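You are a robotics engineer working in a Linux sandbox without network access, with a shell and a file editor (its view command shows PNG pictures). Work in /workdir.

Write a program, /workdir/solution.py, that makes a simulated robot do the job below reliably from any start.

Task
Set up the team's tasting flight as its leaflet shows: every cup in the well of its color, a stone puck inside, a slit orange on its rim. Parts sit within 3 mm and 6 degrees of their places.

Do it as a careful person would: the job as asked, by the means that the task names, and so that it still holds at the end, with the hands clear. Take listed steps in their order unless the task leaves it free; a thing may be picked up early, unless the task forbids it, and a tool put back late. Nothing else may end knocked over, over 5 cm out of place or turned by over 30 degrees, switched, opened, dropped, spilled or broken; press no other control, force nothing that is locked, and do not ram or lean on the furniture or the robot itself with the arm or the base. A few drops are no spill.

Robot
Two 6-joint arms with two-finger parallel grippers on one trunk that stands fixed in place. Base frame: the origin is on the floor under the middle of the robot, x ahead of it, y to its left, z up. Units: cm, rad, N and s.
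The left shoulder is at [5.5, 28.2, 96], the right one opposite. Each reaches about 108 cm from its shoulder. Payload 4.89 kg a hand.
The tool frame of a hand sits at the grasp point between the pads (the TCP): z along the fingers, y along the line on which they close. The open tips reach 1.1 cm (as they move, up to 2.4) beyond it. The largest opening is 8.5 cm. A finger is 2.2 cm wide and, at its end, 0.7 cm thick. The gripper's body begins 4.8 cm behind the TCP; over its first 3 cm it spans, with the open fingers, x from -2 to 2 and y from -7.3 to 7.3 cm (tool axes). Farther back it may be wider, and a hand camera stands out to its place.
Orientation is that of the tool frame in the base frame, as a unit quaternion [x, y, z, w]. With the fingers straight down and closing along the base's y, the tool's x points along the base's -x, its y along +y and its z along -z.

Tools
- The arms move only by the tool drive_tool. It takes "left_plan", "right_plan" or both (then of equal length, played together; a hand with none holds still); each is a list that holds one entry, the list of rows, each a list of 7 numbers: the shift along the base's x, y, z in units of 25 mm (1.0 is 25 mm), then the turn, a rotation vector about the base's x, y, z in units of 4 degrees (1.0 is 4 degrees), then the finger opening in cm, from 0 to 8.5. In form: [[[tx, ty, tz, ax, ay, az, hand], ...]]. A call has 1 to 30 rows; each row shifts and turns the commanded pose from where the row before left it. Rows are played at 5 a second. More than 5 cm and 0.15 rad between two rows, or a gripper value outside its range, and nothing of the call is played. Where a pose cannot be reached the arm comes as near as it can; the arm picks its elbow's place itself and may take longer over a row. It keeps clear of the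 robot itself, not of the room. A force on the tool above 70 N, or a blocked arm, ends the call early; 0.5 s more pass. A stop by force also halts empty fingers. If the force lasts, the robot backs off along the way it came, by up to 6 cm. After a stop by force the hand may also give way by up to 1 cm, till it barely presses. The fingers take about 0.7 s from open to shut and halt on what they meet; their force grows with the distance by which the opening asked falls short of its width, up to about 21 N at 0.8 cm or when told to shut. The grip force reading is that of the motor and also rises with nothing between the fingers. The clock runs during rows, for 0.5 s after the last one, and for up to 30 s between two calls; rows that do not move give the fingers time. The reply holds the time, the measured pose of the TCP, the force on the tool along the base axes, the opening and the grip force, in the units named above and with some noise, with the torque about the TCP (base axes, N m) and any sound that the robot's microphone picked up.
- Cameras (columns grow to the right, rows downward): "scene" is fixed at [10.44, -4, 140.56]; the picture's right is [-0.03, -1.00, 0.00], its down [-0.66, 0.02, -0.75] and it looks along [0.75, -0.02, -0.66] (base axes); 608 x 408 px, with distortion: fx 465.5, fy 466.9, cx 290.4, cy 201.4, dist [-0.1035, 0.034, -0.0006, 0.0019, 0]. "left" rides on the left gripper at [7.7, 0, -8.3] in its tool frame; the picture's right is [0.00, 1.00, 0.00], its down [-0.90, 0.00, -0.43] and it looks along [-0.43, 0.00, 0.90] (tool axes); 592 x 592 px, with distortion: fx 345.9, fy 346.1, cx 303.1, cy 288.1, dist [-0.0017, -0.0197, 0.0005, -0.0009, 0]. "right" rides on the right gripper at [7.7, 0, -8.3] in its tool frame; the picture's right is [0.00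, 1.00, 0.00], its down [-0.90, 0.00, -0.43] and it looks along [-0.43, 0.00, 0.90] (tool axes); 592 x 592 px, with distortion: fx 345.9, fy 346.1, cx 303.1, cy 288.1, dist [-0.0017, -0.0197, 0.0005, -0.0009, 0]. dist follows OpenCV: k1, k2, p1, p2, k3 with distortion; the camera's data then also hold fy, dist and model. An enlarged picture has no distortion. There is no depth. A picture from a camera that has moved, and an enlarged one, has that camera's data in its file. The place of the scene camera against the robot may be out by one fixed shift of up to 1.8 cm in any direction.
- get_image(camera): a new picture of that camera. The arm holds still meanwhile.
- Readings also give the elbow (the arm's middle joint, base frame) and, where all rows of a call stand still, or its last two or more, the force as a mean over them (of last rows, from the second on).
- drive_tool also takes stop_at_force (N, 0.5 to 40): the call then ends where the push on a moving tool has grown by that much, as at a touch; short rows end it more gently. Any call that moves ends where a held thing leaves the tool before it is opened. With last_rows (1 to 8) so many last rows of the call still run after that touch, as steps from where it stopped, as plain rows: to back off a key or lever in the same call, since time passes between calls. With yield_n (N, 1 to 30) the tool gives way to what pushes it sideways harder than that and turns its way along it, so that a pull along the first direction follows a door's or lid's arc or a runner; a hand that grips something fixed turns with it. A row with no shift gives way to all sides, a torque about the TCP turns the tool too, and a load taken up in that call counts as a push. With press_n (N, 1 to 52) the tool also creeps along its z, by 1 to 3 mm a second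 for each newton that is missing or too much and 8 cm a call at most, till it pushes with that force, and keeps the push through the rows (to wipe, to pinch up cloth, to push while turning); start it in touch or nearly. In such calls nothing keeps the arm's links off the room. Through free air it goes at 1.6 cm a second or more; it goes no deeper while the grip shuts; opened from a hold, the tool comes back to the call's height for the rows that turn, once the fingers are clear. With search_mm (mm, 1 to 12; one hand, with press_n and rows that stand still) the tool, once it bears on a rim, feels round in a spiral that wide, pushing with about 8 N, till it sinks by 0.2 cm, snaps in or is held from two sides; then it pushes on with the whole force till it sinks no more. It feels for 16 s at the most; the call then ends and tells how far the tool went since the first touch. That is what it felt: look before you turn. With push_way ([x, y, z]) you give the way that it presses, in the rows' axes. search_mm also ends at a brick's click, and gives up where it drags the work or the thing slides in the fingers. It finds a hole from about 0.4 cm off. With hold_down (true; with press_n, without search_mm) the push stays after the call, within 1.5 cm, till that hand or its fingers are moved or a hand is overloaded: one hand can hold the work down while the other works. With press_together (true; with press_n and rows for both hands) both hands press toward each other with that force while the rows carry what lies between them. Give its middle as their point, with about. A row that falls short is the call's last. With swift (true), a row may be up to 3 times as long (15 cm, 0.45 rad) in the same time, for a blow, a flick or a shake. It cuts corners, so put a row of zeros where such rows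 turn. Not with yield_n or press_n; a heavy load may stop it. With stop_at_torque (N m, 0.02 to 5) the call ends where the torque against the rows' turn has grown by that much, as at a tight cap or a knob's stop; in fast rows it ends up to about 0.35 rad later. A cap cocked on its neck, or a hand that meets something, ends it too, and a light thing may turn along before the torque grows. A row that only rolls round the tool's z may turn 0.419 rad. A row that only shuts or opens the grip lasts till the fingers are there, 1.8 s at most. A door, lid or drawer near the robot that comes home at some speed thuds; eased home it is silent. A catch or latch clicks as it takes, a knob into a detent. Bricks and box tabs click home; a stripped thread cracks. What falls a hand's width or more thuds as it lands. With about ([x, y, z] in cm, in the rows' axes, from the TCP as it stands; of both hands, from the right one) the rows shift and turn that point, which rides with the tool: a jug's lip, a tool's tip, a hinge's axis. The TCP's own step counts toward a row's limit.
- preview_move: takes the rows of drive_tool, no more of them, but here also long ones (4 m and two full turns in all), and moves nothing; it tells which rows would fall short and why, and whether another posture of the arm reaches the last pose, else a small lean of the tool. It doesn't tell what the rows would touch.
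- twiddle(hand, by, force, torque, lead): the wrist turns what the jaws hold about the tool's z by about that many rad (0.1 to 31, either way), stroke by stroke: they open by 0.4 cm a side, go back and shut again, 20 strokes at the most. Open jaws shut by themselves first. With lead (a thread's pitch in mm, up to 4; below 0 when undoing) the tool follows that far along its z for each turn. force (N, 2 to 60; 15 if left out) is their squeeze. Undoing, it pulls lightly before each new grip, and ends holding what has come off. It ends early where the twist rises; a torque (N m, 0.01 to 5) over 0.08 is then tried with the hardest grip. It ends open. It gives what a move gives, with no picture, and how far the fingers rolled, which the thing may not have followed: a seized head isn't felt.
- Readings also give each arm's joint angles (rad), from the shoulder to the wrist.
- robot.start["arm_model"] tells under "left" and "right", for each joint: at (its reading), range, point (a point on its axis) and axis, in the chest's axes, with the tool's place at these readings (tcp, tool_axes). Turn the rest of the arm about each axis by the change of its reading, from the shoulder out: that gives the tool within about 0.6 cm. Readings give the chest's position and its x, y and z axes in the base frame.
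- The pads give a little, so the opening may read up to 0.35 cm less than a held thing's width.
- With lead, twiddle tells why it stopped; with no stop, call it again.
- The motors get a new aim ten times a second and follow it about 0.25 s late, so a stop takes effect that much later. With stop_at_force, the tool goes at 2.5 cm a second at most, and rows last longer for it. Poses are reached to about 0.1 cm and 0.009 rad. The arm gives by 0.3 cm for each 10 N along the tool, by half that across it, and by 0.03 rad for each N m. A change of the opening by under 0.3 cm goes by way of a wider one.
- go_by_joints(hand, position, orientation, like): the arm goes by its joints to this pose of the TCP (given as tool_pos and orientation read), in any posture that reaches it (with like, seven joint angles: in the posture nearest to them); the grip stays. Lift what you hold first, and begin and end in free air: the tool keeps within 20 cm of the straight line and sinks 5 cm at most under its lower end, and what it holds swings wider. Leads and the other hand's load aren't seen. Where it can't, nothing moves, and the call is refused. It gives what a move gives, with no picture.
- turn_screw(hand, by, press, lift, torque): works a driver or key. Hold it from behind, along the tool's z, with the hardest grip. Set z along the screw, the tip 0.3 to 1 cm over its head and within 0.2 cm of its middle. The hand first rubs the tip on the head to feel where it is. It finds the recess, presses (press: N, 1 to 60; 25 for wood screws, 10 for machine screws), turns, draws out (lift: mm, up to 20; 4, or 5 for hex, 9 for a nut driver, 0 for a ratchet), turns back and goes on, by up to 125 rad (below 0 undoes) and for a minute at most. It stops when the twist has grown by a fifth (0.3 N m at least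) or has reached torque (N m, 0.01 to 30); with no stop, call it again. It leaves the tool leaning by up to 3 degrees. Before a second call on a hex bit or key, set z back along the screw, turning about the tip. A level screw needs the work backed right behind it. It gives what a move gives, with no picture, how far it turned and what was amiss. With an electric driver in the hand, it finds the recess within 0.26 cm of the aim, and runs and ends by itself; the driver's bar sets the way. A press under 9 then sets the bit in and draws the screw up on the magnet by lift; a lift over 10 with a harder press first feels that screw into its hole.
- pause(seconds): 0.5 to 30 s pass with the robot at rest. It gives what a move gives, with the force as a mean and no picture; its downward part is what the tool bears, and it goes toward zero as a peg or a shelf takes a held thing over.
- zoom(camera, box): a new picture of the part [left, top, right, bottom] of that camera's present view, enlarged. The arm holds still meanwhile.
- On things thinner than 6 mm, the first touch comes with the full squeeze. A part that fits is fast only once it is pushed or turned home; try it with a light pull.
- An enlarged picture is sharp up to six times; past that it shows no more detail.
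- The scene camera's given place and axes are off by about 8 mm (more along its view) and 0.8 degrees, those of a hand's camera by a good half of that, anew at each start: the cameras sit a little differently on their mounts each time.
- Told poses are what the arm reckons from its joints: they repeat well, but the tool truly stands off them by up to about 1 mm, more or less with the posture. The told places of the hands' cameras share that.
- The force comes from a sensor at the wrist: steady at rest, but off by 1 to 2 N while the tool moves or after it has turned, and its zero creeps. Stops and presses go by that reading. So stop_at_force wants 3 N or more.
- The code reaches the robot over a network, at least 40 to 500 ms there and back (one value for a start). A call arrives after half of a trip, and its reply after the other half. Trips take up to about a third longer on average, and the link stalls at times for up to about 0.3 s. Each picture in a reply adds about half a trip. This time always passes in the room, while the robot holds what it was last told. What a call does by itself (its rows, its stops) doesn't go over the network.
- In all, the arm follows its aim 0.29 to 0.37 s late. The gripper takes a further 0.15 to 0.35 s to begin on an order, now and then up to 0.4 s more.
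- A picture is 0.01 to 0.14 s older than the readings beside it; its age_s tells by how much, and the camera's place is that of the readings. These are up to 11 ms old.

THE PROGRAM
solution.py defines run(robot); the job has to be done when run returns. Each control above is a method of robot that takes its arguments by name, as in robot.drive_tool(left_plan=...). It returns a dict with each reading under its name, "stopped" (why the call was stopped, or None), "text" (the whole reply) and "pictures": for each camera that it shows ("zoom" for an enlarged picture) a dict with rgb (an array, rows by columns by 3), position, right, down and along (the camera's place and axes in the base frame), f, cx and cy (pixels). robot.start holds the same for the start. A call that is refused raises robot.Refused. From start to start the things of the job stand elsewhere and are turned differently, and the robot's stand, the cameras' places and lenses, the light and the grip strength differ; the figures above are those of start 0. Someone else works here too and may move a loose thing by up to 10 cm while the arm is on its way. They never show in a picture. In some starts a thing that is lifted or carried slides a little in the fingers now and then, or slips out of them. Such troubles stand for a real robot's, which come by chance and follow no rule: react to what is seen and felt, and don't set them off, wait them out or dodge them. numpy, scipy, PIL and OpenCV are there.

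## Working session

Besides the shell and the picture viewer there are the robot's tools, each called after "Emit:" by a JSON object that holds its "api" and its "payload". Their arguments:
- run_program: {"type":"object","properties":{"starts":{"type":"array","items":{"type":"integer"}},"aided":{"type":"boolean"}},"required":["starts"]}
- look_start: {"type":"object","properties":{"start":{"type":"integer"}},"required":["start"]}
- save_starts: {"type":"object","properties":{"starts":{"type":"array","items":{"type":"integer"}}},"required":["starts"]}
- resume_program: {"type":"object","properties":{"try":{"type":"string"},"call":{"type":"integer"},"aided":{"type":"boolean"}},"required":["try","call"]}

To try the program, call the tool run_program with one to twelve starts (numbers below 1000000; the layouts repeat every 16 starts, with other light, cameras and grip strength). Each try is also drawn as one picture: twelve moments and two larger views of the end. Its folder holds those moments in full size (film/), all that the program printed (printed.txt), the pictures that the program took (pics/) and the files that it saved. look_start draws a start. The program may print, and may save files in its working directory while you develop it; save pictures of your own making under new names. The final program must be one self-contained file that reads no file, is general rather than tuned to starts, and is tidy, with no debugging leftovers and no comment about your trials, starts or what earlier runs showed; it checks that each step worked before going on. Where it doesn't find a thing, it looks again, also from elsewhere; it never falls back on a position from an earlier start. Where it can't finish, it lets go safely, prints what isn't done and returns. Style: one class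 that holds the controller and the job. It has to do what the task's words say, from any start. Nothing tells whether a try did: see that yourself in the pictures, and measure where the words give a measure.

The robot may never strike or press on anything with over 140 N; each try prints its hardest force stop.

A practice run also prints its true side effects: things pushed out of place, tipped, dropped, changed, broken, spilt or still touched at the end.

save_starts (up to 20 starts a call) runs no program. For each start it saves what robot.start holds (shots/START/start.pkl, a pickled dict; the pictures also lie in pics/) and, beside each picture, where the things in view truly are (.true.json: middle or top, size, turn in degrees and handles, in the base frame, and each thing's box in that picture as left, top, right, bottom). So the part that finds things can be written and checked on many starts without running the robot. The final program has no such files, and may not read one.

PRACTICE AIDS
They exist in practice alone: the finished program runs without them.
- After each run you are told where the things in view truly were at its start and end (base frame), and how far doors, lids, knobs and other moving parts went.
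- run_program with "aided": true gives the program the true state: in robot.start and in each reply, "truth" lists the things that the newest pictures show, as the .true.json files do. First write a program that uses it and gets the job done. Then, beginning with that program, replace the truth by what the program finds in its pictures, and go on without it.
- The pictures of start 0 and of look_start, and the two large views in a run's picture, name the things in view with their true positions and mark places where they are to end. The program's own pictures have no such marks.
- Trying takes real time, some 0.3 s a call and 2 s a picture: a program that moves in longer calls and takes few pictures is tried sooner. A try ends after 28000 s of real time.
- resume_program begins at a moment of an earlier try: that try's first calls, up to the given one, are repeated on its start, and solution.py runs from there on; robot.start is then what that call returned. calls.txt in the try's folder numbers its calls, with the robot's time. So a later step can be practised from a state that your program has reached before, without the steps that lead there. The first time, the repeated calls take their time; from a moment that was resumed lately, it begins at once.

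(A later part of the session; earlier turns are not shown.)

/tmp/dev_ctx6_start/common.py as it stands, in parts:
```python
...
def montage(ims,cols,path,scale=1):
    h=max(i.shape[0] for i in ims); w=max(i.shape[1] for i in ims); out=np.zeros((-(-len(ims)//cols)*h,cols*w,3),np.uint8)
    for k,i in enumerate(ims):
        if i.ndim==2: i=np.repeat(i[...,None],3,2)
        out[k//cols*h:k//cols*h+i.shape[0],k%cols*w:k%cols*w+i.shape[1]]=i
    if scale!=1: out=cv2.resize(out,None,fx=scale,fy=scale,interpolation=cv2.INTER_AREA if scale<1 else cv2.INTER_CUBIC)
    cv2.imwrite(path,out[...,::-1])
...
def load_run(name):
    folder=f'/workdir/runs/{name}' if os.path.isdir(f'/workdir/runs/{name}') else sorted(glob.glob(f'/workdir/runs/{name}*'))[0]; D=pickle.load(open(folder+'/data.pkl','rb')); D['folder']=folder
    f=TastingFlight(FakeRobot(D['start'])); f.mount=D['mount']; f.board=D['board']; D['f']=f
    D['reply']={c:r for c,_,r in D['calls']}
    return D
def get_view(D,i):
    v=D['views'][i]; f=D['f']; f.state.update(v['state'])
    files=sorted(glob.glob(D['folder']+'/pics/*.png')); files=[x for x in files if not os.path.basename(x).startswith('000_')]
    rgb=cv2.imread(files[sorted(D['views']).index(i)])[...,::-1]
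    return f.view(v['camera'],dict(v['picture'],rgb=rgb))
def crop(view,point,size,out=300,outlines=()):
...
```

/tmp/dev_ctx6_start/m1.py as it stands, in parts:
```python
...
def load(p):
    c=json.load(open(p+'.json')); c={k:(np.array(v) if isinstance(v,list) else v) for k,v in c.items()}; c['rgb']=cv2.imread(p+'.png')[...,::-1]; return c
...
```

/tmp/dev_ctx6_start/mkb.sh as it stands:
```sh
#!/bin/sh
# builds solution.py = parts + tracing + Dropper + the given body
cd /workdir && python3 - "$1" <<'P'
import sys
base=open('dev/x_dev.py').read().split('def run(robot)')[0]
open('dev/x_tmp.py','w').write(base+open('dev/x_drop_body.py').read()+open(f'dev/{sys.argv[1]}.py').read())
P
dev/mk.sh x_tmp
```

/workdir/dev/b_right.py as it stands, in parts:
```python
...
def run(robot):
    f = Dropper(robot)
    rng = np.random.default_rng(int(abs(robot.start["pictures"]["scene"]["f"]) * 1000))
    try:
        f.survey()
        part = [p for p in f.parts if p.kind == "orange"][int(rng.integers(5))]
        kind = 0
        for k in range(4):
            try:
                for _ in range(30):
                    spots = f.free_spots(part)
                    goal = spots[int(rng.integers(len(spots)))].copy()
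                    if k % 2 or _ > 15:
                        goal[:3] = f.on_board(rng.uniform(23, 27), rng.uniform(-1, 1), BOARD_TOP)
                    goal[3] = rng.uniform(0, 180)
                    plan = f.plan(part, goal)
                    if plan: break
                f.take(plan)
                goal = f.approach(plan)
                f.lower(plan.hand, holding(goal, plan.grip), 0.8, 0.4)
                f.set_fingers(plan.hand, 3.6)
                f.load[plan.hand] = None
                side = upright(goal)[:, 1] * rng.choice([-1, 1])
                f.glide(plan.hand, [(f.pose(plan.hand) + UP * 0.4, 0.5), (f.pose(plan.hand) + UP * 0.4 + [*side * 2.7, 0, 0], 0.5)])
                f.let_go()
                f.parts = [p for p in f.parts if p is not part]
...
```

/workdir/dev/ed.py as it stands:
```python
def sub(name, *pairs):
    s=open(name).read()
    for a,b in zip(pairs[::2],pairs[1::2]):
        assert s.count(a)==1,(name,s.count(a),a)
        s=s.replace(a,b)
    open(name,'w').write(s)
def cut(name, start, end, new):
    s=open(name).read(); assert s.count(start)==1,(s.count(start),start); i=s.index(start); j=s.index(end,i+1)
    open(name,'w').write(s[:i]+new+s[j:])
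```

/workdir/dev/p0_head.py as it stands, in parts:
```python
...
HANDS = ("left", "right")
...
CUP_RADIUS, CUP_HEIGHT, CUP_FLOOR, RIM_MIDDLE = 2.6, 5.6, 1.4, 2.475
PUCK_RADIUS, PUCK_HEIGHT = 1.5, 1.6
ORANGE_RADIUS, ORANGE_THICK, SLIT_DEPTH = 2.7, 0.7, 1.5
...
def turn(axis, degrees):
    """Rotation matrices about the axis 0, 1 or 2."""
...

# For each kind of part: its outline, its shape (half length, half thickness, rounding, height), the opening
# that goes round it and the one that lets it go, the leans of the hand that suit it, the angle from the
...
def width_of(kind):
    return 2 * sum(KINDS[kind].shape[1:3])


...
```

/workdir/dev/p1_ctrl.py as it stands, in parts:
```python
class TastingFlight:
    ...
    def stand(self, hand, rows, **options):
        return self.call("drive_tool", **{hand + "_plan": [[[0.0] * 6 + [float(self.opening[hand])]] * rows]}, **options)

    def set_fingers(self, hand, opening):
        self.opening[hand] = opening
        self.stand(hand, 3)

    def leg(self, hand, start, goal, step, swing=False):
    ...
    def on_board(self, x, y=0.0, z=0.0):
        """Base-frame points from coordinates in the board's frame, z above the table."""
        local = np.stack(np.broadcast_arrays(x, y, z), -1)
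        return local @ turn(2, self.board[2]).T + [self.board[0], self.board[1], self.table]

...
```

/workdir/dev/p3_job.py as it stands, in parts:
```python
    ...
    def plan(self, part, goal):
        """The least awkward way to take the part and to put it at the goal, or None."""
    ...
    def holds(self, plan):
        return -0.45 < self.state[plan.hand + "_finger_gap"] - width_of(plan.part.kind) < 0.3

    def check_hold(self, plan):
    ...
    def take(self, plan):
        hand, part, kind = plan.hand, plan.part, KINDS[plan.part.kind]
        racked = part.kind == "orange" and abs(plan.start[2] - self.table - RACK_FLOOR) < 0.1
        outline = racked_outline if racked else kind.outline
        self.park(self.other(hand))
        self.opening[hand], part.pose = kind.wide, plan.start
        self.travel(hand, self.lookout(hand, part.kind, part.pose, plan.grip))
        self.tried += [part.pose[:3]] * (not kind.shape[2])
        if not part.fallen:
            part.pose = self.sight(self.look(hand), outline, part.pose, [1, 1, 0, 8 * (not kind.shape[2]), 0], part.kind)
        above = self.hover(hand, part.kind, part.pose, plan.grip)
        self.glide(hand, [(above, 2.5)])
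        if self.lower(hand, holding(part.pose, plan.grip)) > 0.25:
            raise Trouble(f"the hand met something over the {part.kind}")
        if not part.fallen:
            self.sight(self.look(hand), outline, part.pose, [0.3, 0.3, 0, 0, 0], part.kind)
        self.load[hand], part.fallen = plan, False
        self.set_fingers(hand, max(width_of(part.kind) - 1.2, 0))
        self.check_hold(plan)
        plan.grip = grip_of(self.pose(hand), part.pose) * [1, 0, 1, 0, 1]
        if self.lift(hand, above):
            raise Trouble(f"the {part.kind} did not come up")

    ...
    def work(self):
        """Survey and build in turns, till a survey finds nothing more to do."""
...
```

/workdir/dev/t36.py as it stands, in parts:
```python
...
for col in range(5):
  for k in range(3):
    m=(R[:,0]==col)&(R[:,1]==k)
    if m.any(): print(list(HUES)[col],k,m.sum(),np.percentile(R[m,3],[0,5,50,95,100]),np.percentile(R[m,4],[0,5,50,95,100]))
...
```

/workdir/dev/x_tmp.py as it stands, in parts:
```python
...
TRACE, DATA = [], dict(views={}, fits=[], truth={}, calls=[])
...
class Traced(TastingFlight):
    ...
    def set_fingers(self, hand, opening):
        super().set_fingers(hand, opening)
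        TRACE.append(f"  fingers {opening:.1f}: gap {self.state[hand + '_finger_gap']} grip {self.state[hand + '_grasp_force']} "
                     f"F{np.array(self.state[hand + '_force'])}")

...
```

```bash
cd /workdir/dev; for s in 119 117 112; do echo == $s; grep -v "^  fit\|^  cup\|^  well\|^  puck\|^  colors" ../runs/025_start$s/trace.txt | sed 's/the force on the tool changed by as much as was asked; the c//' | cut -c1-170 | grep -v "^  File\|^Trace\|^    "| tail -28; done; cat ../runs/025_start119/printed.txt | tail -5; ls ../runs/025_start119
```

```text
== 119
survey call 0 t0
  spot 4.09
  rack 0.92
survey done call 27 board [ 74.28 -10.61 -44.95] c c c c c p p p p p o o o o o
take orange call 27 t53 right lean -0 cost 0.3 [ 86.29 -37.76  74.5   44.05   0.  ] -> [ 64.36  13.43  74.   141.19   0.  ]
  fingers 0.0: gap 0.6 grip 32.7 F[-0.6  0.4  0.4]
  call 39 STOP  [ 64.43  13.38  78.53 141.21  -0.15] F[-0.3 -0.7  1.1] gap 0.6
  fingers 3.6: gap 3.6 grip 0.1 F[-0.2 -1.1  0.4]
  fallen [66.13 15.44 74.  ] [(0.97, 'slice', array([ 64.65,  13.64,  74.35, 231.22,  90.  ])), (0.92, 'slice', array([ 64.65,  13.64,  74.35, 231.48,  90.  ])), (0.76, '
FOUND slice [65.6  14.81 74.35] [231.22  90.  ] truth [65.5, 14.7, 74.3] yaw 141.0 tilt 90
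take slice call 49 t114 left lean 38 cost 1.9 [ 64.65  13.64  74.35 411.22 -90.  ] -> [ 89.83 -12.01  75.5    0.05   0.  ]
  fingers 4.0: gap 4.76 grip 28.3 F[-0.4 -0.5  1. ]
TROUBLE the slice is not between the fingers truth [65.5, 14.7, 74.3] yaw 141.0 tilt 90
  fingers 6.4: gap 6.44 grip 0.1 F[-0.3 -0.3  0.3]
  fallen [65.51 14.57 74.  ] [(0.94, 'slice', array([ 64.7 ,  13.57,  74.35, 231.77,  90.  ])), (0.57, 'slice', array([ 75.98,   9.44,  74.46, 360.28,  77.6 ])), (0.51, '
FOUND slice [65.63 14.75 74.35] [231.77  90.  ] truth [65.5, 14.7, 74.3] yaw 142.0 tilt 90
take slice call 62 t164 left lean 38 cost 1.9 [ 64.7   13.57  74.35 411.77 -90.  ] -> [ 89.83 -12.01  75.5    0.05   0.  ]
  fingers 4.0: gap 4.72 grip 30.8 F[-1.   0.1  3.4]
TROUBLE the slice is not between the fingers truth [65.5, 14.7, 74.3] yaw 142.0 tilt 90
  fingers 6.4: gap 6.48 grip 0.1 F[ 0.3 -0.2  0. ]
  fallen [65.46 14.58 74.  ] [(0.9, 'slice', array([ 64.69,  13.58,  74.35, 231.84,  90.  ])), (0.57, 'slice', array([ 75.97,   9.45,  74.42, 360.28,  76.67])), (0.53, 's
FOUND slice [65.63 14.77 74.35] [231.84  90.  ] truth [65.5, 14.7, 74.3] yaw 142.0 tilt 90
take slice call 75 t214 left lean 38 cost 1.9 [ 64.69  13.58  74.35 411.84 -90.  ] -> [ 89.83 -12.01  75.5    0.05   0.  ]
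  fingers 4.0: gap 4.68 grip 30.2 F[-1.  -0.4  0.2]
TROUBLE the slice is not between the fingers truth [65.5, 14.7, 74.3] yaw 142.0 tilt 90
  fingers 6.4: gap 6.48 grip 0.0 F[-1.  -0.2 -0.1]
AttributeError: 'NoneType' object has no attribute 'part'

== 117
  fingers 4.0: gap 5.05 grip 28.2 F[ 0.3 -0.9  1.5]
  call 73 STOP  [66.78  9.13 76.34  0.11 37.92] F[ 0.1 -0.2  0.7] gap 5.0
  fingers 6.6: gap 6.6 grip 0.0 F[0.2 0.  0.5]
DONE orange [68.66  9.05 74.   89.94  0.  ] truth [68.6, 9.1, 75.4] yaw -90.0 tilt 0
take orange call 76 t182 right lean -0 cost 0.3 [ 68.66   9.05  74.   269.94  -0.  ] -> [ 92.68 -27.96  75.8  272.32  -0.  ]
  fingers 0.0: gap 0.65 grip 31.2 F[ 0.5 -0.2  1.4]
  call 88 STOP  [ 92.7  -27.97  80.26 -87.57   0.  ] F[0.4 0.2 0.6] gap 0.65
  fingers 3.6: gap 3.6 grip 0.0 F[0.5 0.3 0. ]
  fallen [ 95.38 -27.89  74.  ] [(0.98, 'slice', array([ 93.04, -27.93,  76.15, 182.44,  90.  ])), (0.94, 'slice', array([ 93.05, -27.94,  76.15, 183.48,  90.  ])), (0.59
FOUND slice [ 94.55 -27.86  76.15] [182.44  90.  ] truth [94.4, -27.8, 76.1] yaw -87.0 tilt 90
take slice call 97 t224 right lean 90 cost 3.7 [ 93.04 -27.93  76.15 362.44 -90.  ] -> [ 71.49  11.99  74.35 224.94 -90.  ]
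  fingers 4.0: gap 5.05 grip 26.3 F[0.7 0.1 1.9]
  call 106 STOP  [  71.3    11.75   76.22 -134.87    0.04] F[-0.9 -0.9  1.5] gap 5.05
  fingers 6.6: gap 6.65 grip 0.1 F[-0.5 -0.7  0.9]
DONE slice [ 71.63  12.19  74.35 224.94 -90.  ] truth [70.7, 11.3, 74.3] yaw 136.0 tilt 90
take slice call 109 t271 left lean 38 cost 2.2 [ 71.63  12.19  74.35 224.94 -90.  ] -> [68.65  9.16 75.5  -0.06  0.  ]
  fingers 4.0: gap 5.05 grip 26.4 F[0.  0.3 3. ]
  call 121 STOP  [66.81  9.12 76.32 -0.18 37.92] F[0.3 0.2 0.9] gap 5.05
  fingers 6.6: gap 6.6 grip 0.1 F[0.1 0.2 0.3]
DONE orange [68.71  9.04 74.   89.94  0.  ] truth [68.7, 9.0, 75.4] yaw -90.0 tilt 0
take orange call 124 t309 right lean -0 cost 0.1 [68.71  9.04 74.   89.94  0.  ] -> [ 64.42  13.41  74.   100.46   0.  ]
  fingers 0.0: gap 0.65 grip 31.6 F[0.1 0.5 0.9]
  call 136 STOP  [ 64.47  13.25  78.17 100.46   0.01] F[0.2 0.  1.4] gap 0.65
  fingers 3.6: gap 3.6 grip 0.2 F[0.7 0.1 0.6]
  fallen [67.16 13.68 74.  ] [(0.97, 'slice', array([ 64.78,  13.38,  74.35, 190.52,  90.  ])), (0.91, 'slice', array([ 64.79,  13.38,  74.35, 191.48,  90.  ])), (0.63, '
FOUND slice [66.26 13.66 74.35] [190.52  90.  ] truth [66.1, 13.6, 74.3] yaw -79.0 tilt 90
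RuntimeError: no plan

== 112
survey call 0 t0
  spot 4.04
  rack 0.95
survey done call 24 board [ 74.27 -10.57 -45.02] c c c c c p p p p p o o o o o
take orange call 24 t41 right lean -24 cost 1.3 [ 75.37 -32.46  74.5  225.6   -0.  ] -> [101.14 -17.65  74.   220.47  -0.  ]
  fingers 0.0: gap 0.64 grip 29.9 F[ 0.  -0.3  0.2]
  call 35 STOP  [ 100.52  -18.2    77.88 -139.59  -23.95] F[0.1 0.1 0.4] gap 0.64
  fingers 3.6: gap 3.6 grip 0.0 F[-0.1  0.2  0.4]
  fallen [102.19 -20.32  74.  ] [(0.96, 'slice', array([101.35, -17.96,  74.35, 130.38,  90.  ])), (0.84, 'slice', array([101.35, -17.96,  74.35, 130.42,  90.  ])), (0.58
FOUND slice [102.33 -19.11  74.35] [130.38  90.  ] truth [102.2, -19.0, 74.3] yaw 40.0 tilt 90
RuntimeError: no plan

  File "solution.py", line 1634, in take
    part = plan.part
           ^^^^^^^^^
AttributeError: 'NoneType' object has no attribute 'part'

calls.txt
data.pkl
film
film.png
pics
printed.txt
solution.py
trace.txt
```

```bash
cd /workdir/dev; cat > t65.py <<'E'
from common import *
D=load_run('025_start119'); ids=[i for i in sorted(D['views']) if i>40]; print(ids)
ims=[crop(get_view(D,i),np.array([65.3,14.4,74.5]),9,300) for i in ids[:9]]
montage(ims,3,'/tmp/m.png')
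for c,k,r in D['calls']:
    if 50<=c<=57: print(c,k,r.get('text','')[-0:][:0],{a:r[a] for a in r if a in('left_tool_pos','left_finger_gap','left_grasp_force','left_force','stopped')}, [l for l in r.get('text','').splitlines() if 'sound' in l or 'hear' in l])
E
python3 t65.py; grep -h -i -o "sound[^,]*\|heard[^,]*" ../runs/025_start119/calls.txt | head
```

```text
[45, 47, 49, 58, 60, 62, 71, 73, 75]
50 drive_tool  {'stopped': None, 'left_tool_pos': [71.06, 21.43, 85.12], 'left_force': [0.4, 1.8, -2.3], 'left_finger_gap': 6.64, 'left_grasp_force': 0.0} []
51 drive_tool  {'stopped': None, 'left_tool_pos': [65.53, 14.56, 85.04], 'left_force': [0.9, 1.9, -2.1], 'left_finger_gap': 6.64, 'left_grasp_force': 0.0} []
52 drive_tool  {'stopped': None, 'left_tool_pos': [65.49, 14.56, 76.26], 'left_force': [-0.2, -0.1, 0.6], 'left_finger_gap': 6.64, 'left_grasp_force': 0.1} []
53 drive_tool  {'stopped': None, 'left_tool_pos': [65.51, 14.57, 76.33], 'left_force': [-0.4, -0.5, 1.0], 'left_finger_gap': 4.76, 'left_grasp_force': 28.3} []
54 drive_tool  {'stopped': None, 'left_tool_pos': [65.51, 14.57, 76.33], 'left_force': [0.0, -0.4, 1.0], 'left_finger_gap': 4.76, 'left_grasp_force': 28.7} []
55 drive_tool  {'stopped': None, 'left_tool_pos': [65.51, 14.57, 76.34], 'left_force': [-0.3, -0.3, 0.3], 'left_finger_gap': 6.44, 'left_grasp_force': 0.1} []
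56 drive_tool  {'stopped': None, 'left_tool_pos': [65.48, 14.56, 85.06], 'left_force': [-0.1, 0.0, 0.0], 'left_finger_gap': 6.44, 'left_grasp_force': 0.1} []
57 drive_tool  {'stopped': None, 'left_tool_pos': [67.69, 16.68, 90.24], 'left_force': [0.0, -7.0, 6.3], 'left_finger_gap': 8.52, 'left_grasp_force': 0.0} []
```

View /tmp/m.png

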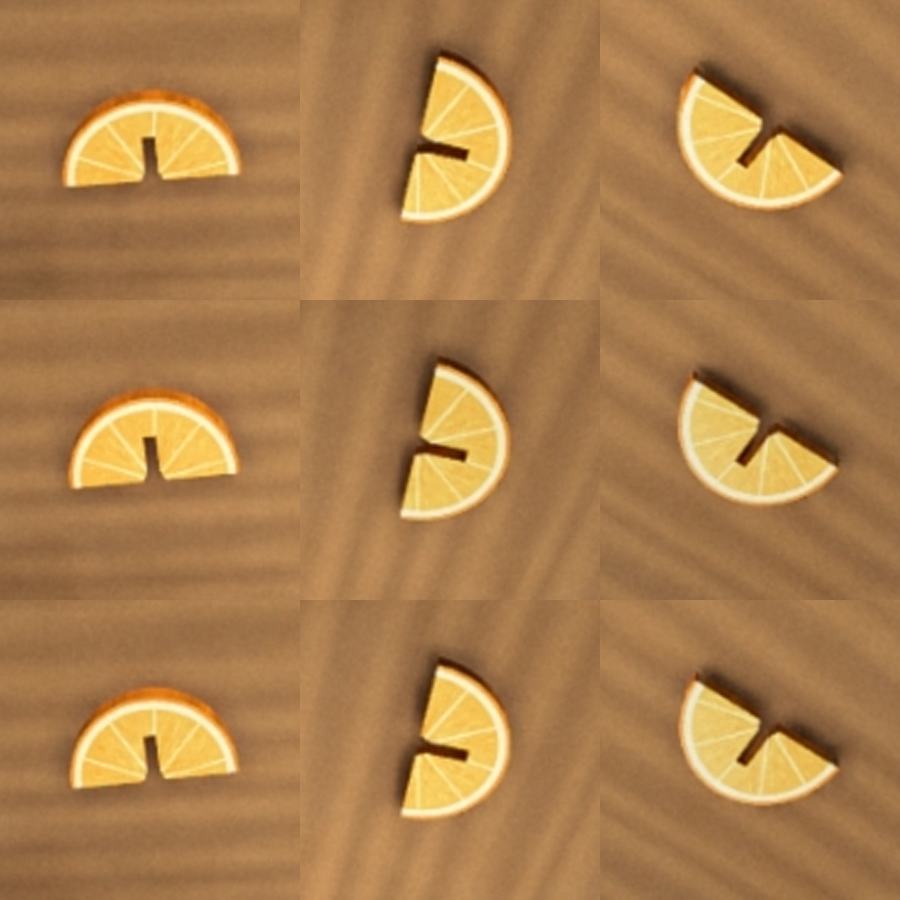

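```bash
cd /workdir/dev; cat > t66.py <<'E'
from common import *
import re
rows=[]
for folder in sorted(glob.glob('/workdir/runs/02[02]_*'))+sorted(glob.glob('/workdir/runs/023_*')):
    D=pickle.load(open(folder+'/data.pkl','rb')); g=[];F=[];last=[]
    for hand in HANDS:
        run=[]
        for c,k,r in D['calls']:
            gap=r.get(hand+'_finger_gap')
            if gap is None: continue
            if 0.3<gap<0.8 and r[hand+'_grasp_force']>8: run.append((gap,r[hand+'_grasp_force']))
            elif run: g.append(run[0][0]); last.append(run[-1][0]); F.append(max(x[1] for x in run)); run=[]
    if g: rows.append((np.mean(F),folder[-12:],np.mean(g),np.mean(last),min(last)))
for r in sorted(rows)[::3]+sorted(rows)[-4:]: print('%.0f %s %.2f %.2f %.2f'%r)
E
python3 t66.py
```

```text
20 /023_start61 0.66 0.66 0.64
20 022_start104 0.68 0.66 0.64
22 /020_start58 0.68 0.66 0.65
24 /020_start59 0.67 0.66 0.65
31 s/023_start7 0.62 0.62 0.60
34 /020_start49 0.62 0.62 0.59
36 /023_start48 0.59 0.59 0.59
37 022_start103 0.58 0.58 0.56
38 /020_start56 0.60 0.59 0.56
40 023_start106 0.61 0.61 0.55
40 023_start111 0.59 0.59 0.56
42 /020_start52 0.55 0.53 0.51
41 022_start105 0.59 0.59 0.55
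42 /020_start52 0.55 0.53 0.51
43 /020_start55 0.55 0.55 0.53
44 022_start110 0.58 0.57 0.55
```

```bash
cd /workdir/dev; python3 - <<'E'
from ed import *
cut('p0_head.py','# For each kind of part:','STEPS =','''# For each kind of part: its outline; its shape (half length, half thickness, rounding, height); the opening
# that goes round it, the one that holds it and the one that lets it go; the leans of the hand that suit it;
# the angle from the tool's z at which the camera is to see it and its place; how far it can slide down the pads.
# Oranges are soft and are held gently. A slice is an orange that lies on a face; it is pinched by its ends.
KINDS = {
    "cup": SimpleNamespace(
        outline=cup_outline, shape=(0, 0, CUP_RADIUS, CUP_HEIGHT), wide=8.5, tight=4.0, loose=6.9,
        leans=(0, 10, -10, 20, -20, -30, -38, -45, -52), sight=12, slide=3.2),
    "puck": SimpleNamespace(
        outline=puck_outline, shape=(0, 0, PUCK_RADIUS, PUCK_HEIGHT), wide=5.4, tight=1.8, loose=4.2,
        leans=(0, 8, -8, 16, -16, 24, -24, -32), sight=12, slide=1.1),
    "orange": SimpleNamespace(
        outline=orange_outline, shape=(ORANGE_RADIUS, ORANGE_THICK / 2, 0, ORANGE_RADIUS), wide=2.8, tight=0.2,
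        loose=2.4, leans=(0, 6, -6, 12, -12, 18, -18, 24, -24), sight=4, slide=1.1),
    "slice": SimpleNamespace(
        outline=slice_outline, shape=(ORANGE_THICK / 2, ORANGE_RADIUS, 0, ORANGE_RADIUS), wide=6.6, tight=5.05,
        loose=6.6, leans=(38, 33, 43, -52, 90, -90, 75, -75, 60), sight=12, slide=2.6)}
''')
sub('p3_job.py','self.set_fingers(hand, max(width_of(part.kind) - 1.2, 0))','self.set_fingers(hand, kind.tight)',
'''        return -0.45 < self.state[plan.hand + "_finger_gap"] - width_of(plan.part.kind) < 0.3
''','''        gap, force = (self.state[plan.hand + name] for name in ("_finger_gap", "_grasp_force"))
        return -0.45 < gap - width_of(plan.part.kind) < 0.3 and force > 2
''')
sub('b_right.py','''        for k in range(4):
''','''        for k in range(3):
''','''                    if plan: break
''','''                    if plan and plan.cost < 0.5: break
''')
E
cat > t67.py <<'E'
from common import *
n=0;low=[]
for folder in sorted(glob.glob('/workdir/runs/02[02]_*')):
    D=pickle.load(open(folder+'/data.pkl','rb'))
    for hand in HANDS:
        prev=None
        for c,k,r in D['calls']:
            gap=r.get(hand+'_finger_gap')
            if gap is None: continue
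            F=r[hand+'_grasp_force']
            if any(-.45<gap-w<.15 for w in (.7,3,5.2)):
                n+=1
                if F<12: low.append((folder[-3:],c,gap,F))
print(n,len(low),low[:12])
E
python3 t67.py; ./mkb.sh b_right
```

```text
2427 431 [('t48', 218, 2.81, 0.2), ('t48', 220, 2.81, 0.1), ('t48', 221, 2.81, 0.2), ('t48', 232, 2.81, 0.1), ('t48', 234, 2.81, 0.1), ('t48', 235, 2.81, 0.0), ('t48', 246, 2.81, 0.1), ('t48', 248, 2.81, 0.1), ('t48', 249, 2.81, 0.0), ('t48', 260, 2.81, 0.0), ('t48', 262, 2.81, 0.2), ('t48', 263, 2.81, 0.1)]
1749 solution.py
```

Emit:
{"api": "run_program", "payload": {"starts": [119,110,104], "aided": true}}

```text
start 119: the program ran to its end; ended at 486 s after 171 calls; force stops 0; side effects: none; picture: runs/026_start119/film.png
truly, at the start (base frame, cm): red tasting cup middle [90.5, -2.5, 76.8], turned 128.0 degrees; chilling stone puck middle [52.9, 20.6, 74.8], turned 19.0 degrees; orange half-wheel middle [80.2, -31.5, 75.9], turned 44.0 degrees; yellow tasting cup middle [50.7, -0.6, 76.8], turned -22.0 degrees; chilling stone puck middle [50.1, 15.6, 74.8], turned -146.0 degrees; orange half-wheel middle [83.3, -34.6, 75.9], turned 44.0 degrees; green tasting cup middle [97.2, -5.9, 76.8], turned 48.0 degrees; chilling stone puck middle [64.9, -14.0, 74.8], turned -76.0 degrees; orange half-wheel middle [86.3, -37.8, 75.9], turned 44.0 degrees; pink tasting cup middle [76.0, 9.4, 76.8], turned -59.0 degrees; chilling stone puck middle [45.5, 5.9, 74.8], turned -6.0 degrees; orange half-wheel middle [89.4, -41.0, 75.9], turned 44.0 degrees; blue tasting cup middle [84.5, 5.0, 76.8], turned 19.0 degrees; chilling stone puck middle [69.5, -19.0, 74.8], turned -171.0 degrees; orange half-wheel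 middle [92.4, -44.1, 75.9], turned 44.0 degrees; hockey stick serving board middle [77.7, -9.7, 74.9], turned -45.0 degrees
truly, at the end (base frame, cm): orange half-wheel middle [80.2, -31.5, 75.9], turned 44.0 degrees; yellow tasting cup middle [50.7, -0.6, 76.8], turned -22.0 degrees; orange half-wheel middle [83.3, -34.6, 75.9], turned 44.0 degrees; chilling stone puck middle [64.9, -14.0, 74.8], turned -76.0 degrees; orange half-wheel middle [58.7, -9.2, 75.4], turned 135.0 degrees; pink tasting cup middle [76.0, 9.4, 76.8], turned -59.0 degrees; chilling stone puck middle [45.5, 5.9, 74.8], turned -6.0 degrees; orange half-wheel middle [89.4, -41.0, 75.9], turned 44.0 degrees; chilling stone puck middle [69.5, -19.0, 74.8], turned -171.0 degrees; orange half-wheel middle [92.4, -44.1, 75.9], turned 44.0 degrees; hockey stick serving board middle [77.7, -9.7, 74.9], turned -45.0 degrees; garnish rest middle [86.3, -37.8, 74.6], turned -46.0 degrees

start 110: the program ran to its end; ended at 530 s after 180 calls; force stops 0; side effects: none; picture: runs/026_start110/film.png
truly, at the start (base frame, cm): red tasting cup middle [92.0, -3.2, 76.8], turned -45.0 degrees; chilling stone puck middle [48.4, 2.9, 74.8], turned 135.0 degrees; orange half-wheel middle [80.0, -24.5, 75.9], turned 45.0 degrees; yellow tasting cup middle [76.4, 19.5, 76.8], turned 133.0 degrees; chilling stone puck middle [48.0, 15.5, 74.8], turned 160.0 degrees; orange half-wheel middle [83.1, -27.6, 75.9], turned 45.0 degrees; green tasting cup middle [100.5, -11.9, 76.8], turned -60.0 degrees; chilling stone puck middle [66.3, -14.2, 74.8], turned -37.0 degrees; orange half-wheel middle [86.2, -30.8, 75.9], turned 45.0 degrees; pink tasting cup middle [79.5, 10.8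, 76.8], turned -57.0 degrees; chilling stone puck middle [40.9, 9.4, 74.8], turned 71.0 degrees; orange half-wheel middle [89.3, -33.9, 75.9], turned 45.0 degrees; blue tasting cup middle [88.9, 5.5, 76.8], turned -29.0 degrees; chilling stone puck middle [62.4, -3.2, 74.8], turned -172.0 degrees; orange half-wheel middle [92.3, -37.0, 75.9], turned 45.0 degrees; hockey stick serving board middle [81.2, -6.2, 74.9], turned -45.0 degrees
truly, at the end (base frame, cm): red tasting cup middle [92.0, -3.2, 76.8], turned -45.0 degrees; chilling stone puck middle [48.4, 2.9, 74.8], turned 135.0 degrees; orange half-wheel middle [80.0, -24.5, 75.9], turned 44.0 degrees; orange half-wheel middle [75.0, -18.3, 75.4], turned 0.0 degrees; green tasting cup middle [100.5, -11.9, 76.8], turned -60.0 degrees; chilling stone puck middle [66.3, -14.2, 74.8], turned -37.0 degrees; orange half-wheel middle [86.2, -30.8, 75.9], turned 44.0 degrees; pink tasting cup middle [79.5, 10.8, 76.8], turned -57.0 degrees; orange half-wheel middle [89.3, -33.9, 75.9], turned 44.0 degrees; blue tasting cup middle [88.9, 5.5, 76.8], turned -29.0 degrees; chilling stone puck middle [62.4, -3.2, 74.8], turned -172.0 degrees; orange half-wheel middle [92.3, -37.0, 75.9], turned 44.0 degrees; hockey stick serving board middle [81.2, -6.2, 74.9], turned -45.0 degrees; garnish rest middle [86.2, -30.8, 74.6], turned -46.0 degrees; tasting flight leaflet middle [101.1, 19.3, 87.3], turned -42.0 degrees

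start 104: the program ran to its end; ended at 435 s after 157 calls; force stops 0; side effects: none; picture: runs/026_start104/film.png
truly, at the start (base frame, cm): red tasting cup middle [88.6, -6.0, 76.8], turned -17.0 degrees; chilling stone puck middle [45.9, -6.3, 74.8], turned -24.0 degrees; orange half-wheel middle [77.6, -29.7, 75.9], turned 44.0 degrees; yellow tasting cup middle [67.4, -17.9, 76.8], turned -24.0 degrees; chilling stone puck middle [74.4, 27.5, 74.8], turned -174.0 degrees; orange half-wheel middle [80.7, -32.8, 75.9], turned 44.0 degrees; green tasting cup middle [104.0, -18.4, 76.8], turned 136.0 degrees; chilling stone puck middle [45.2, 7.3, 74.8], turned -116.0 degrees; orange half-wheel middle [83.8, -36.0, 75.9], turned 44.0 degrees; pink tasting cup middle [75.6, 7.7, 76.8], turned -44.0 degrees; chilling stone puck middle [56.5, -11.9, 74.8], turned 115.0 degrees; orange half-wheel middle [86.8, -39.2, 75.9], turned 44.0 degrees; blue tasting cup middle [84.5, 1.5, 76.8], turned -53.0 degrees; chilling stone puck middle [62.8, -23.4, 74.8], turned 123.0 degrees; orange half-wheel middle [89.9, -42.3, 75.9], turned 44.0 degrees; garnish rest middle [83.8, -36.0, 74.6], turned -46.0 degrees
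truly, at the end (base frame, cm): red tasting cup middle [88.6, -6.0, 76.8], turned -17.0 degrees; chilling stone puck middle [45.9, -6.3, 74.8], turned -24.0 degrees; orange half-wheel middle [77.6, -29.7, 75.9], turned 44.0 degrees; yellow tasting cup middle [67.4, -17.9, 76.8], turned -24.0 degrees; chilling stone puck middle [74.4, 27.5, 74.8], turned -174.0 degrees; orange half-wheel middle [80.7, -32.8, 75.9], turned 44.0 degrees; green tasting cup middle [104.0, -18.4, 76.8], turned 136.0 degrees; chilling stone puck middle [45.2, 7.3, 74.8], turned -116.0 degrees; orange half-wheel middle [83.8, -36.0, 75.9], turned 44.0 degrees; pink tasting cup middle [75.6, 7.7, 76.8], turned -44.0 degrees; chilling stone puck middle [56.5, -11.9, 74.8], turned 115.0 degrees; orange half-wheel middle [50.3, -0.7, 75.4], turned -90.0 degrees; chilling stone puck middle [62.8, -23.4, 74.8], turned 123.0 degrees; orange half-wheel middle [89.9, -42.3, 75.9], turned 44.0 degrees; hockey stick serving board middle [77.7, -9.7, 74.9], turned -45.0 degrees
```

```bash
cd /workdir/dev; for s in 119 110 104; do echo == $s; grep "^take slice\|fingers [05]\.\|DONE\|TROUBLE" ../runs/026_start$s/trace.txt | sed 's/F\[.*//; s/take slice call [0-9]* t[0-9]*//; s/\[.*->.*//; s/  fingers//' | cut -c1-110 | tr '\n' ' ' | sed 's/DONE/\nDONE/g'; echo; done; sed -i 's/if F<12: low/if F<12 and abs(gap-2.8)>.07 and abs(gap-5.4)>.07: low/' t67.py; python3 t67.py
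```

```text
== 119
 0.2: gap 0.6 grip 30.2   left lean 38 cost 1.9   5.0: gap 5.24 grip 6.2  
DONE orange [ 89.77 -12.03  74.    90.01   0.  ] truth [89.7, -12.0, 75.4] yaw 90.0 tilt 0  0.2: gap 0.6 grip 31.7   right lean -90 cost 2.4   5.0: gap 5.24 grip 5.3  
DONE slice [67.22 16.36 74.35 45.01 90.  ] truth [66.2, 15.4, 74.3] yaw -46.0 tilt 90  left lean 38 cost 2.0   5.0: gap 5.32 grip 0.0  TROUBLE the slice is not between the fingers truth [66.2, 15.4, 74.3] yaw -46.0 tilt 90  left lean 38 cost 2.0   5.0: gap 5.2 grip 4.4  
DONE orange [ 58.77  -9.07  74.   315.01   0.  ] truth [58.7, -9.1, 75.4] yaw -45.0 tilt 0  0.2: gap 0.6 grip 32.5   left lean 90 cost 2.7   5.0: gap 5.2 grip 3.7  
DONE slice [ 58.5   -9.24  74.35 225.01 -90.  ] truth [57.5, -10.2, 74.3] yaw 136.0 tilt 90  left lean 33 cost 2.1   5.0: gap 5.24 grip 3.1  
DONE orange [ 58.77  -9.19  74.   315.01   0.  ] truth [58.7, -9.2, 75.4] yaw 135.0 tilt 0 
== 110
 0.2: gap 0.63 grip 38.8   left lean 43 cost 2.8   5.0: gap 5.25 grip 5.9  
DONE orange [ 74.72 -18.39  74.    89.95   0.  ] truth [74.8, -18.3, 75.4] yaw -90.0 tilt 0  0.2: gap 0.63 grip 40.1   right lean 90 cost 3.3   5.0: gap 5.22 grip 5.4  
DONE slice [ 74.86 -18.5   74.35 224.95 -90.  ] truth [73.9, -19.5, 74.3] yaw 135.0 tilt 90  right lean -52 cost 1.9   5.0: gap 5.33 grip 0.0  TROUBLE the slice is not between the fingers truth [73.9, -19.5, 74.3] yaw 135.0 tilt 90  right lean -52 cost 1.9   5.0: gap 5.22 grip 5.7  
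DONE orange [ 75.03 -18.52  74.   179.95   0.  ] truth [75.0, -18.5, 75.4] yaw 179.0 tilt 0  0.2: gap 0.59 grip 43.3   left lean 90 cost 4.5   5.0: gap 5.07 grip 0.0  TROUBLE the slice is not between the fingers truth [76.7, -18.0, 74.3] yaw 105.0 tilt 90  left lean 90 cost 4.2   5.0: gap 5.22 grip 7.4  
DONE slice [ 74.99 -18.43  74.35 224.95 -90.  ] truth [74.1, -19.4, 74.3] yaw -45.0 tilt 90  right lean -52 cost 1.9   5.0: gap 5.22 grip 5.6  
DONE orange [ 75.05 -18.27  74.   179.95   0.  ] truth [75.0, -18.3, 75.4] yaw 0.0 tilt 0 
== 104
 0.2: gap 0.69 grip 18.1   left lean 90 cost 2.4   5.0: gap 5.28 grip 3.9  
DONE slice [ 50.36  -0.64  74.35 224.91 -90.  ] truth [49.3, -1.6, 74.3] yaw -45.0 tilt 90  left lean 38 cost 2.0   5.0: gap 5.28 grip 4.2  
DONE orange [ 50.32  -0.67  74.   359.91   0.  ] truth [50.2, -0.6, 75.4] yaw 0.0 tilt 0  0.2: gap 0.69 grip 18.1   right lean -90 cost 2.5   5.0: gap 5.28 grip 4.6  
DONE slice [64.39 13.49 74.35 44.91 90.  ] truth [63.4, 12.5, 74.3] yaw 135.0 tilt 90  left lean 43 cost 2.0   5.0: gap 5.28 grip 3.9  
DONE orange [ 64.58  13.41  74.   359.91   0.  ] truth [64.5, 13.4, 75.4] yaw 180.0 tilt 0  0.2: gap 0.69 grip 18.0   left lean -52 cost 1.9   5.0: gap 5.28 grip 4.2  
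DONE orange [50.32 -0.69 74.   89.91  0.  ] truth [50.3, -0.7, 75.4] yaw -90.0 tilt 0 
2427 0 []
```

```bash
cd /workdir/dev; python3 - <<'E'
from ed import *
sub('p0_head.py','tight=0.2,','tight=0.35,')
sub('p1_ctrl.py','''        self.opening[hand] = opening
        self.stand(hand, 3)
''','''        rows = 8 if opening < self.opening[hand] else 3
        self.opening[hand] = opening
        self.stand(hand, rows)
''')
E
cat > b_full.py <<'E'

class Clumsy(Traced):
    """Lets parts slip out early in the carry, and stops like the real thing."""
    armed = None
    takes = 0

    def take(self, plan):
        super().take(plan)
        if plan.part.kind == KIND:
            self.takes += 1
            if self.takes in self.when:
                self.armed = self.rng.random() ** 1.5

    def call(self, control, **arguments):
        for hand in HANDS:
            rows = arguments.get(hand + "_plan", [[]])[0]
            if self.armed is not None and self.load[hand] and len(rows) > 3 and sys._getframe(2).f_code.co_name == "travel":
                first = int(self.armed * (len(rows) - 3))
                del rows[first + 3:]
                for row in rows[first:]:
                    row[6] = width_of(self.load[hand].part.kind) + 0.45
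                rows += [[0] * 6 + [rows[-1][6]]] * 2 + [[0] * 6 + [self.opening[hand]]] * 3
                TRACE.append(f"DROP {self.load[hand].part.kind} call {self.count + 1} row {first}")
                self.armed = None
                reply = super().call(control, **arguments)
                return dict(reply, stopped="the held thing left the tool")
        return super().call(control, **arguments)

    def survey(self):
        super().survey()
        T = {tuple(t["centre"]): t for c in sorted(DATA["truth"])[-3:] for t in DATA["truth"][c] if KIND in t["name"]}
        odd = [t for t in T.values() if t["tilt"] > 2 or min(abs(t["centre"][2] - z) for z in (75.9, 80.3, 77.1, 77.7, 76.8, 74.8)) > 0.11]
        TRACE.append("ODD " + "; ".join(f"b{(np.array(t['centre']) - self.on_board(0)) @ turn(2, self.board[2])} y{t['yaw']} t{t['tilt']}" for t in odd))


KIND = "orange"


def run(robot):
    flight = Clumsy(robot)
    flight.rng = np.random.default_rng(int(abs(robot.start["pictures"]["scene"]["f"]) * 1000))
    flight.when = (int(flight.rng.integers(1, 3)), int(flight.rng.integers(4, 7)))
    try:
        flight.work()
    except Exception:
        print(traceback.format_exc()[-400:]); TRACE.append(traceback.format_exc())
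    print("calls", flight.count, "time", flight.state["time_s"])
    open("trace.txt", "w").write("\n".join(TRACE) + "\n")
    DATA.update(mount=flight.mount, board=flight.board, start=robot.start)
    pickle.dump(DATA, open("data.pkl", "wb"))
E
./mkb.sh b_full
```

```text
1744 solution.py
```

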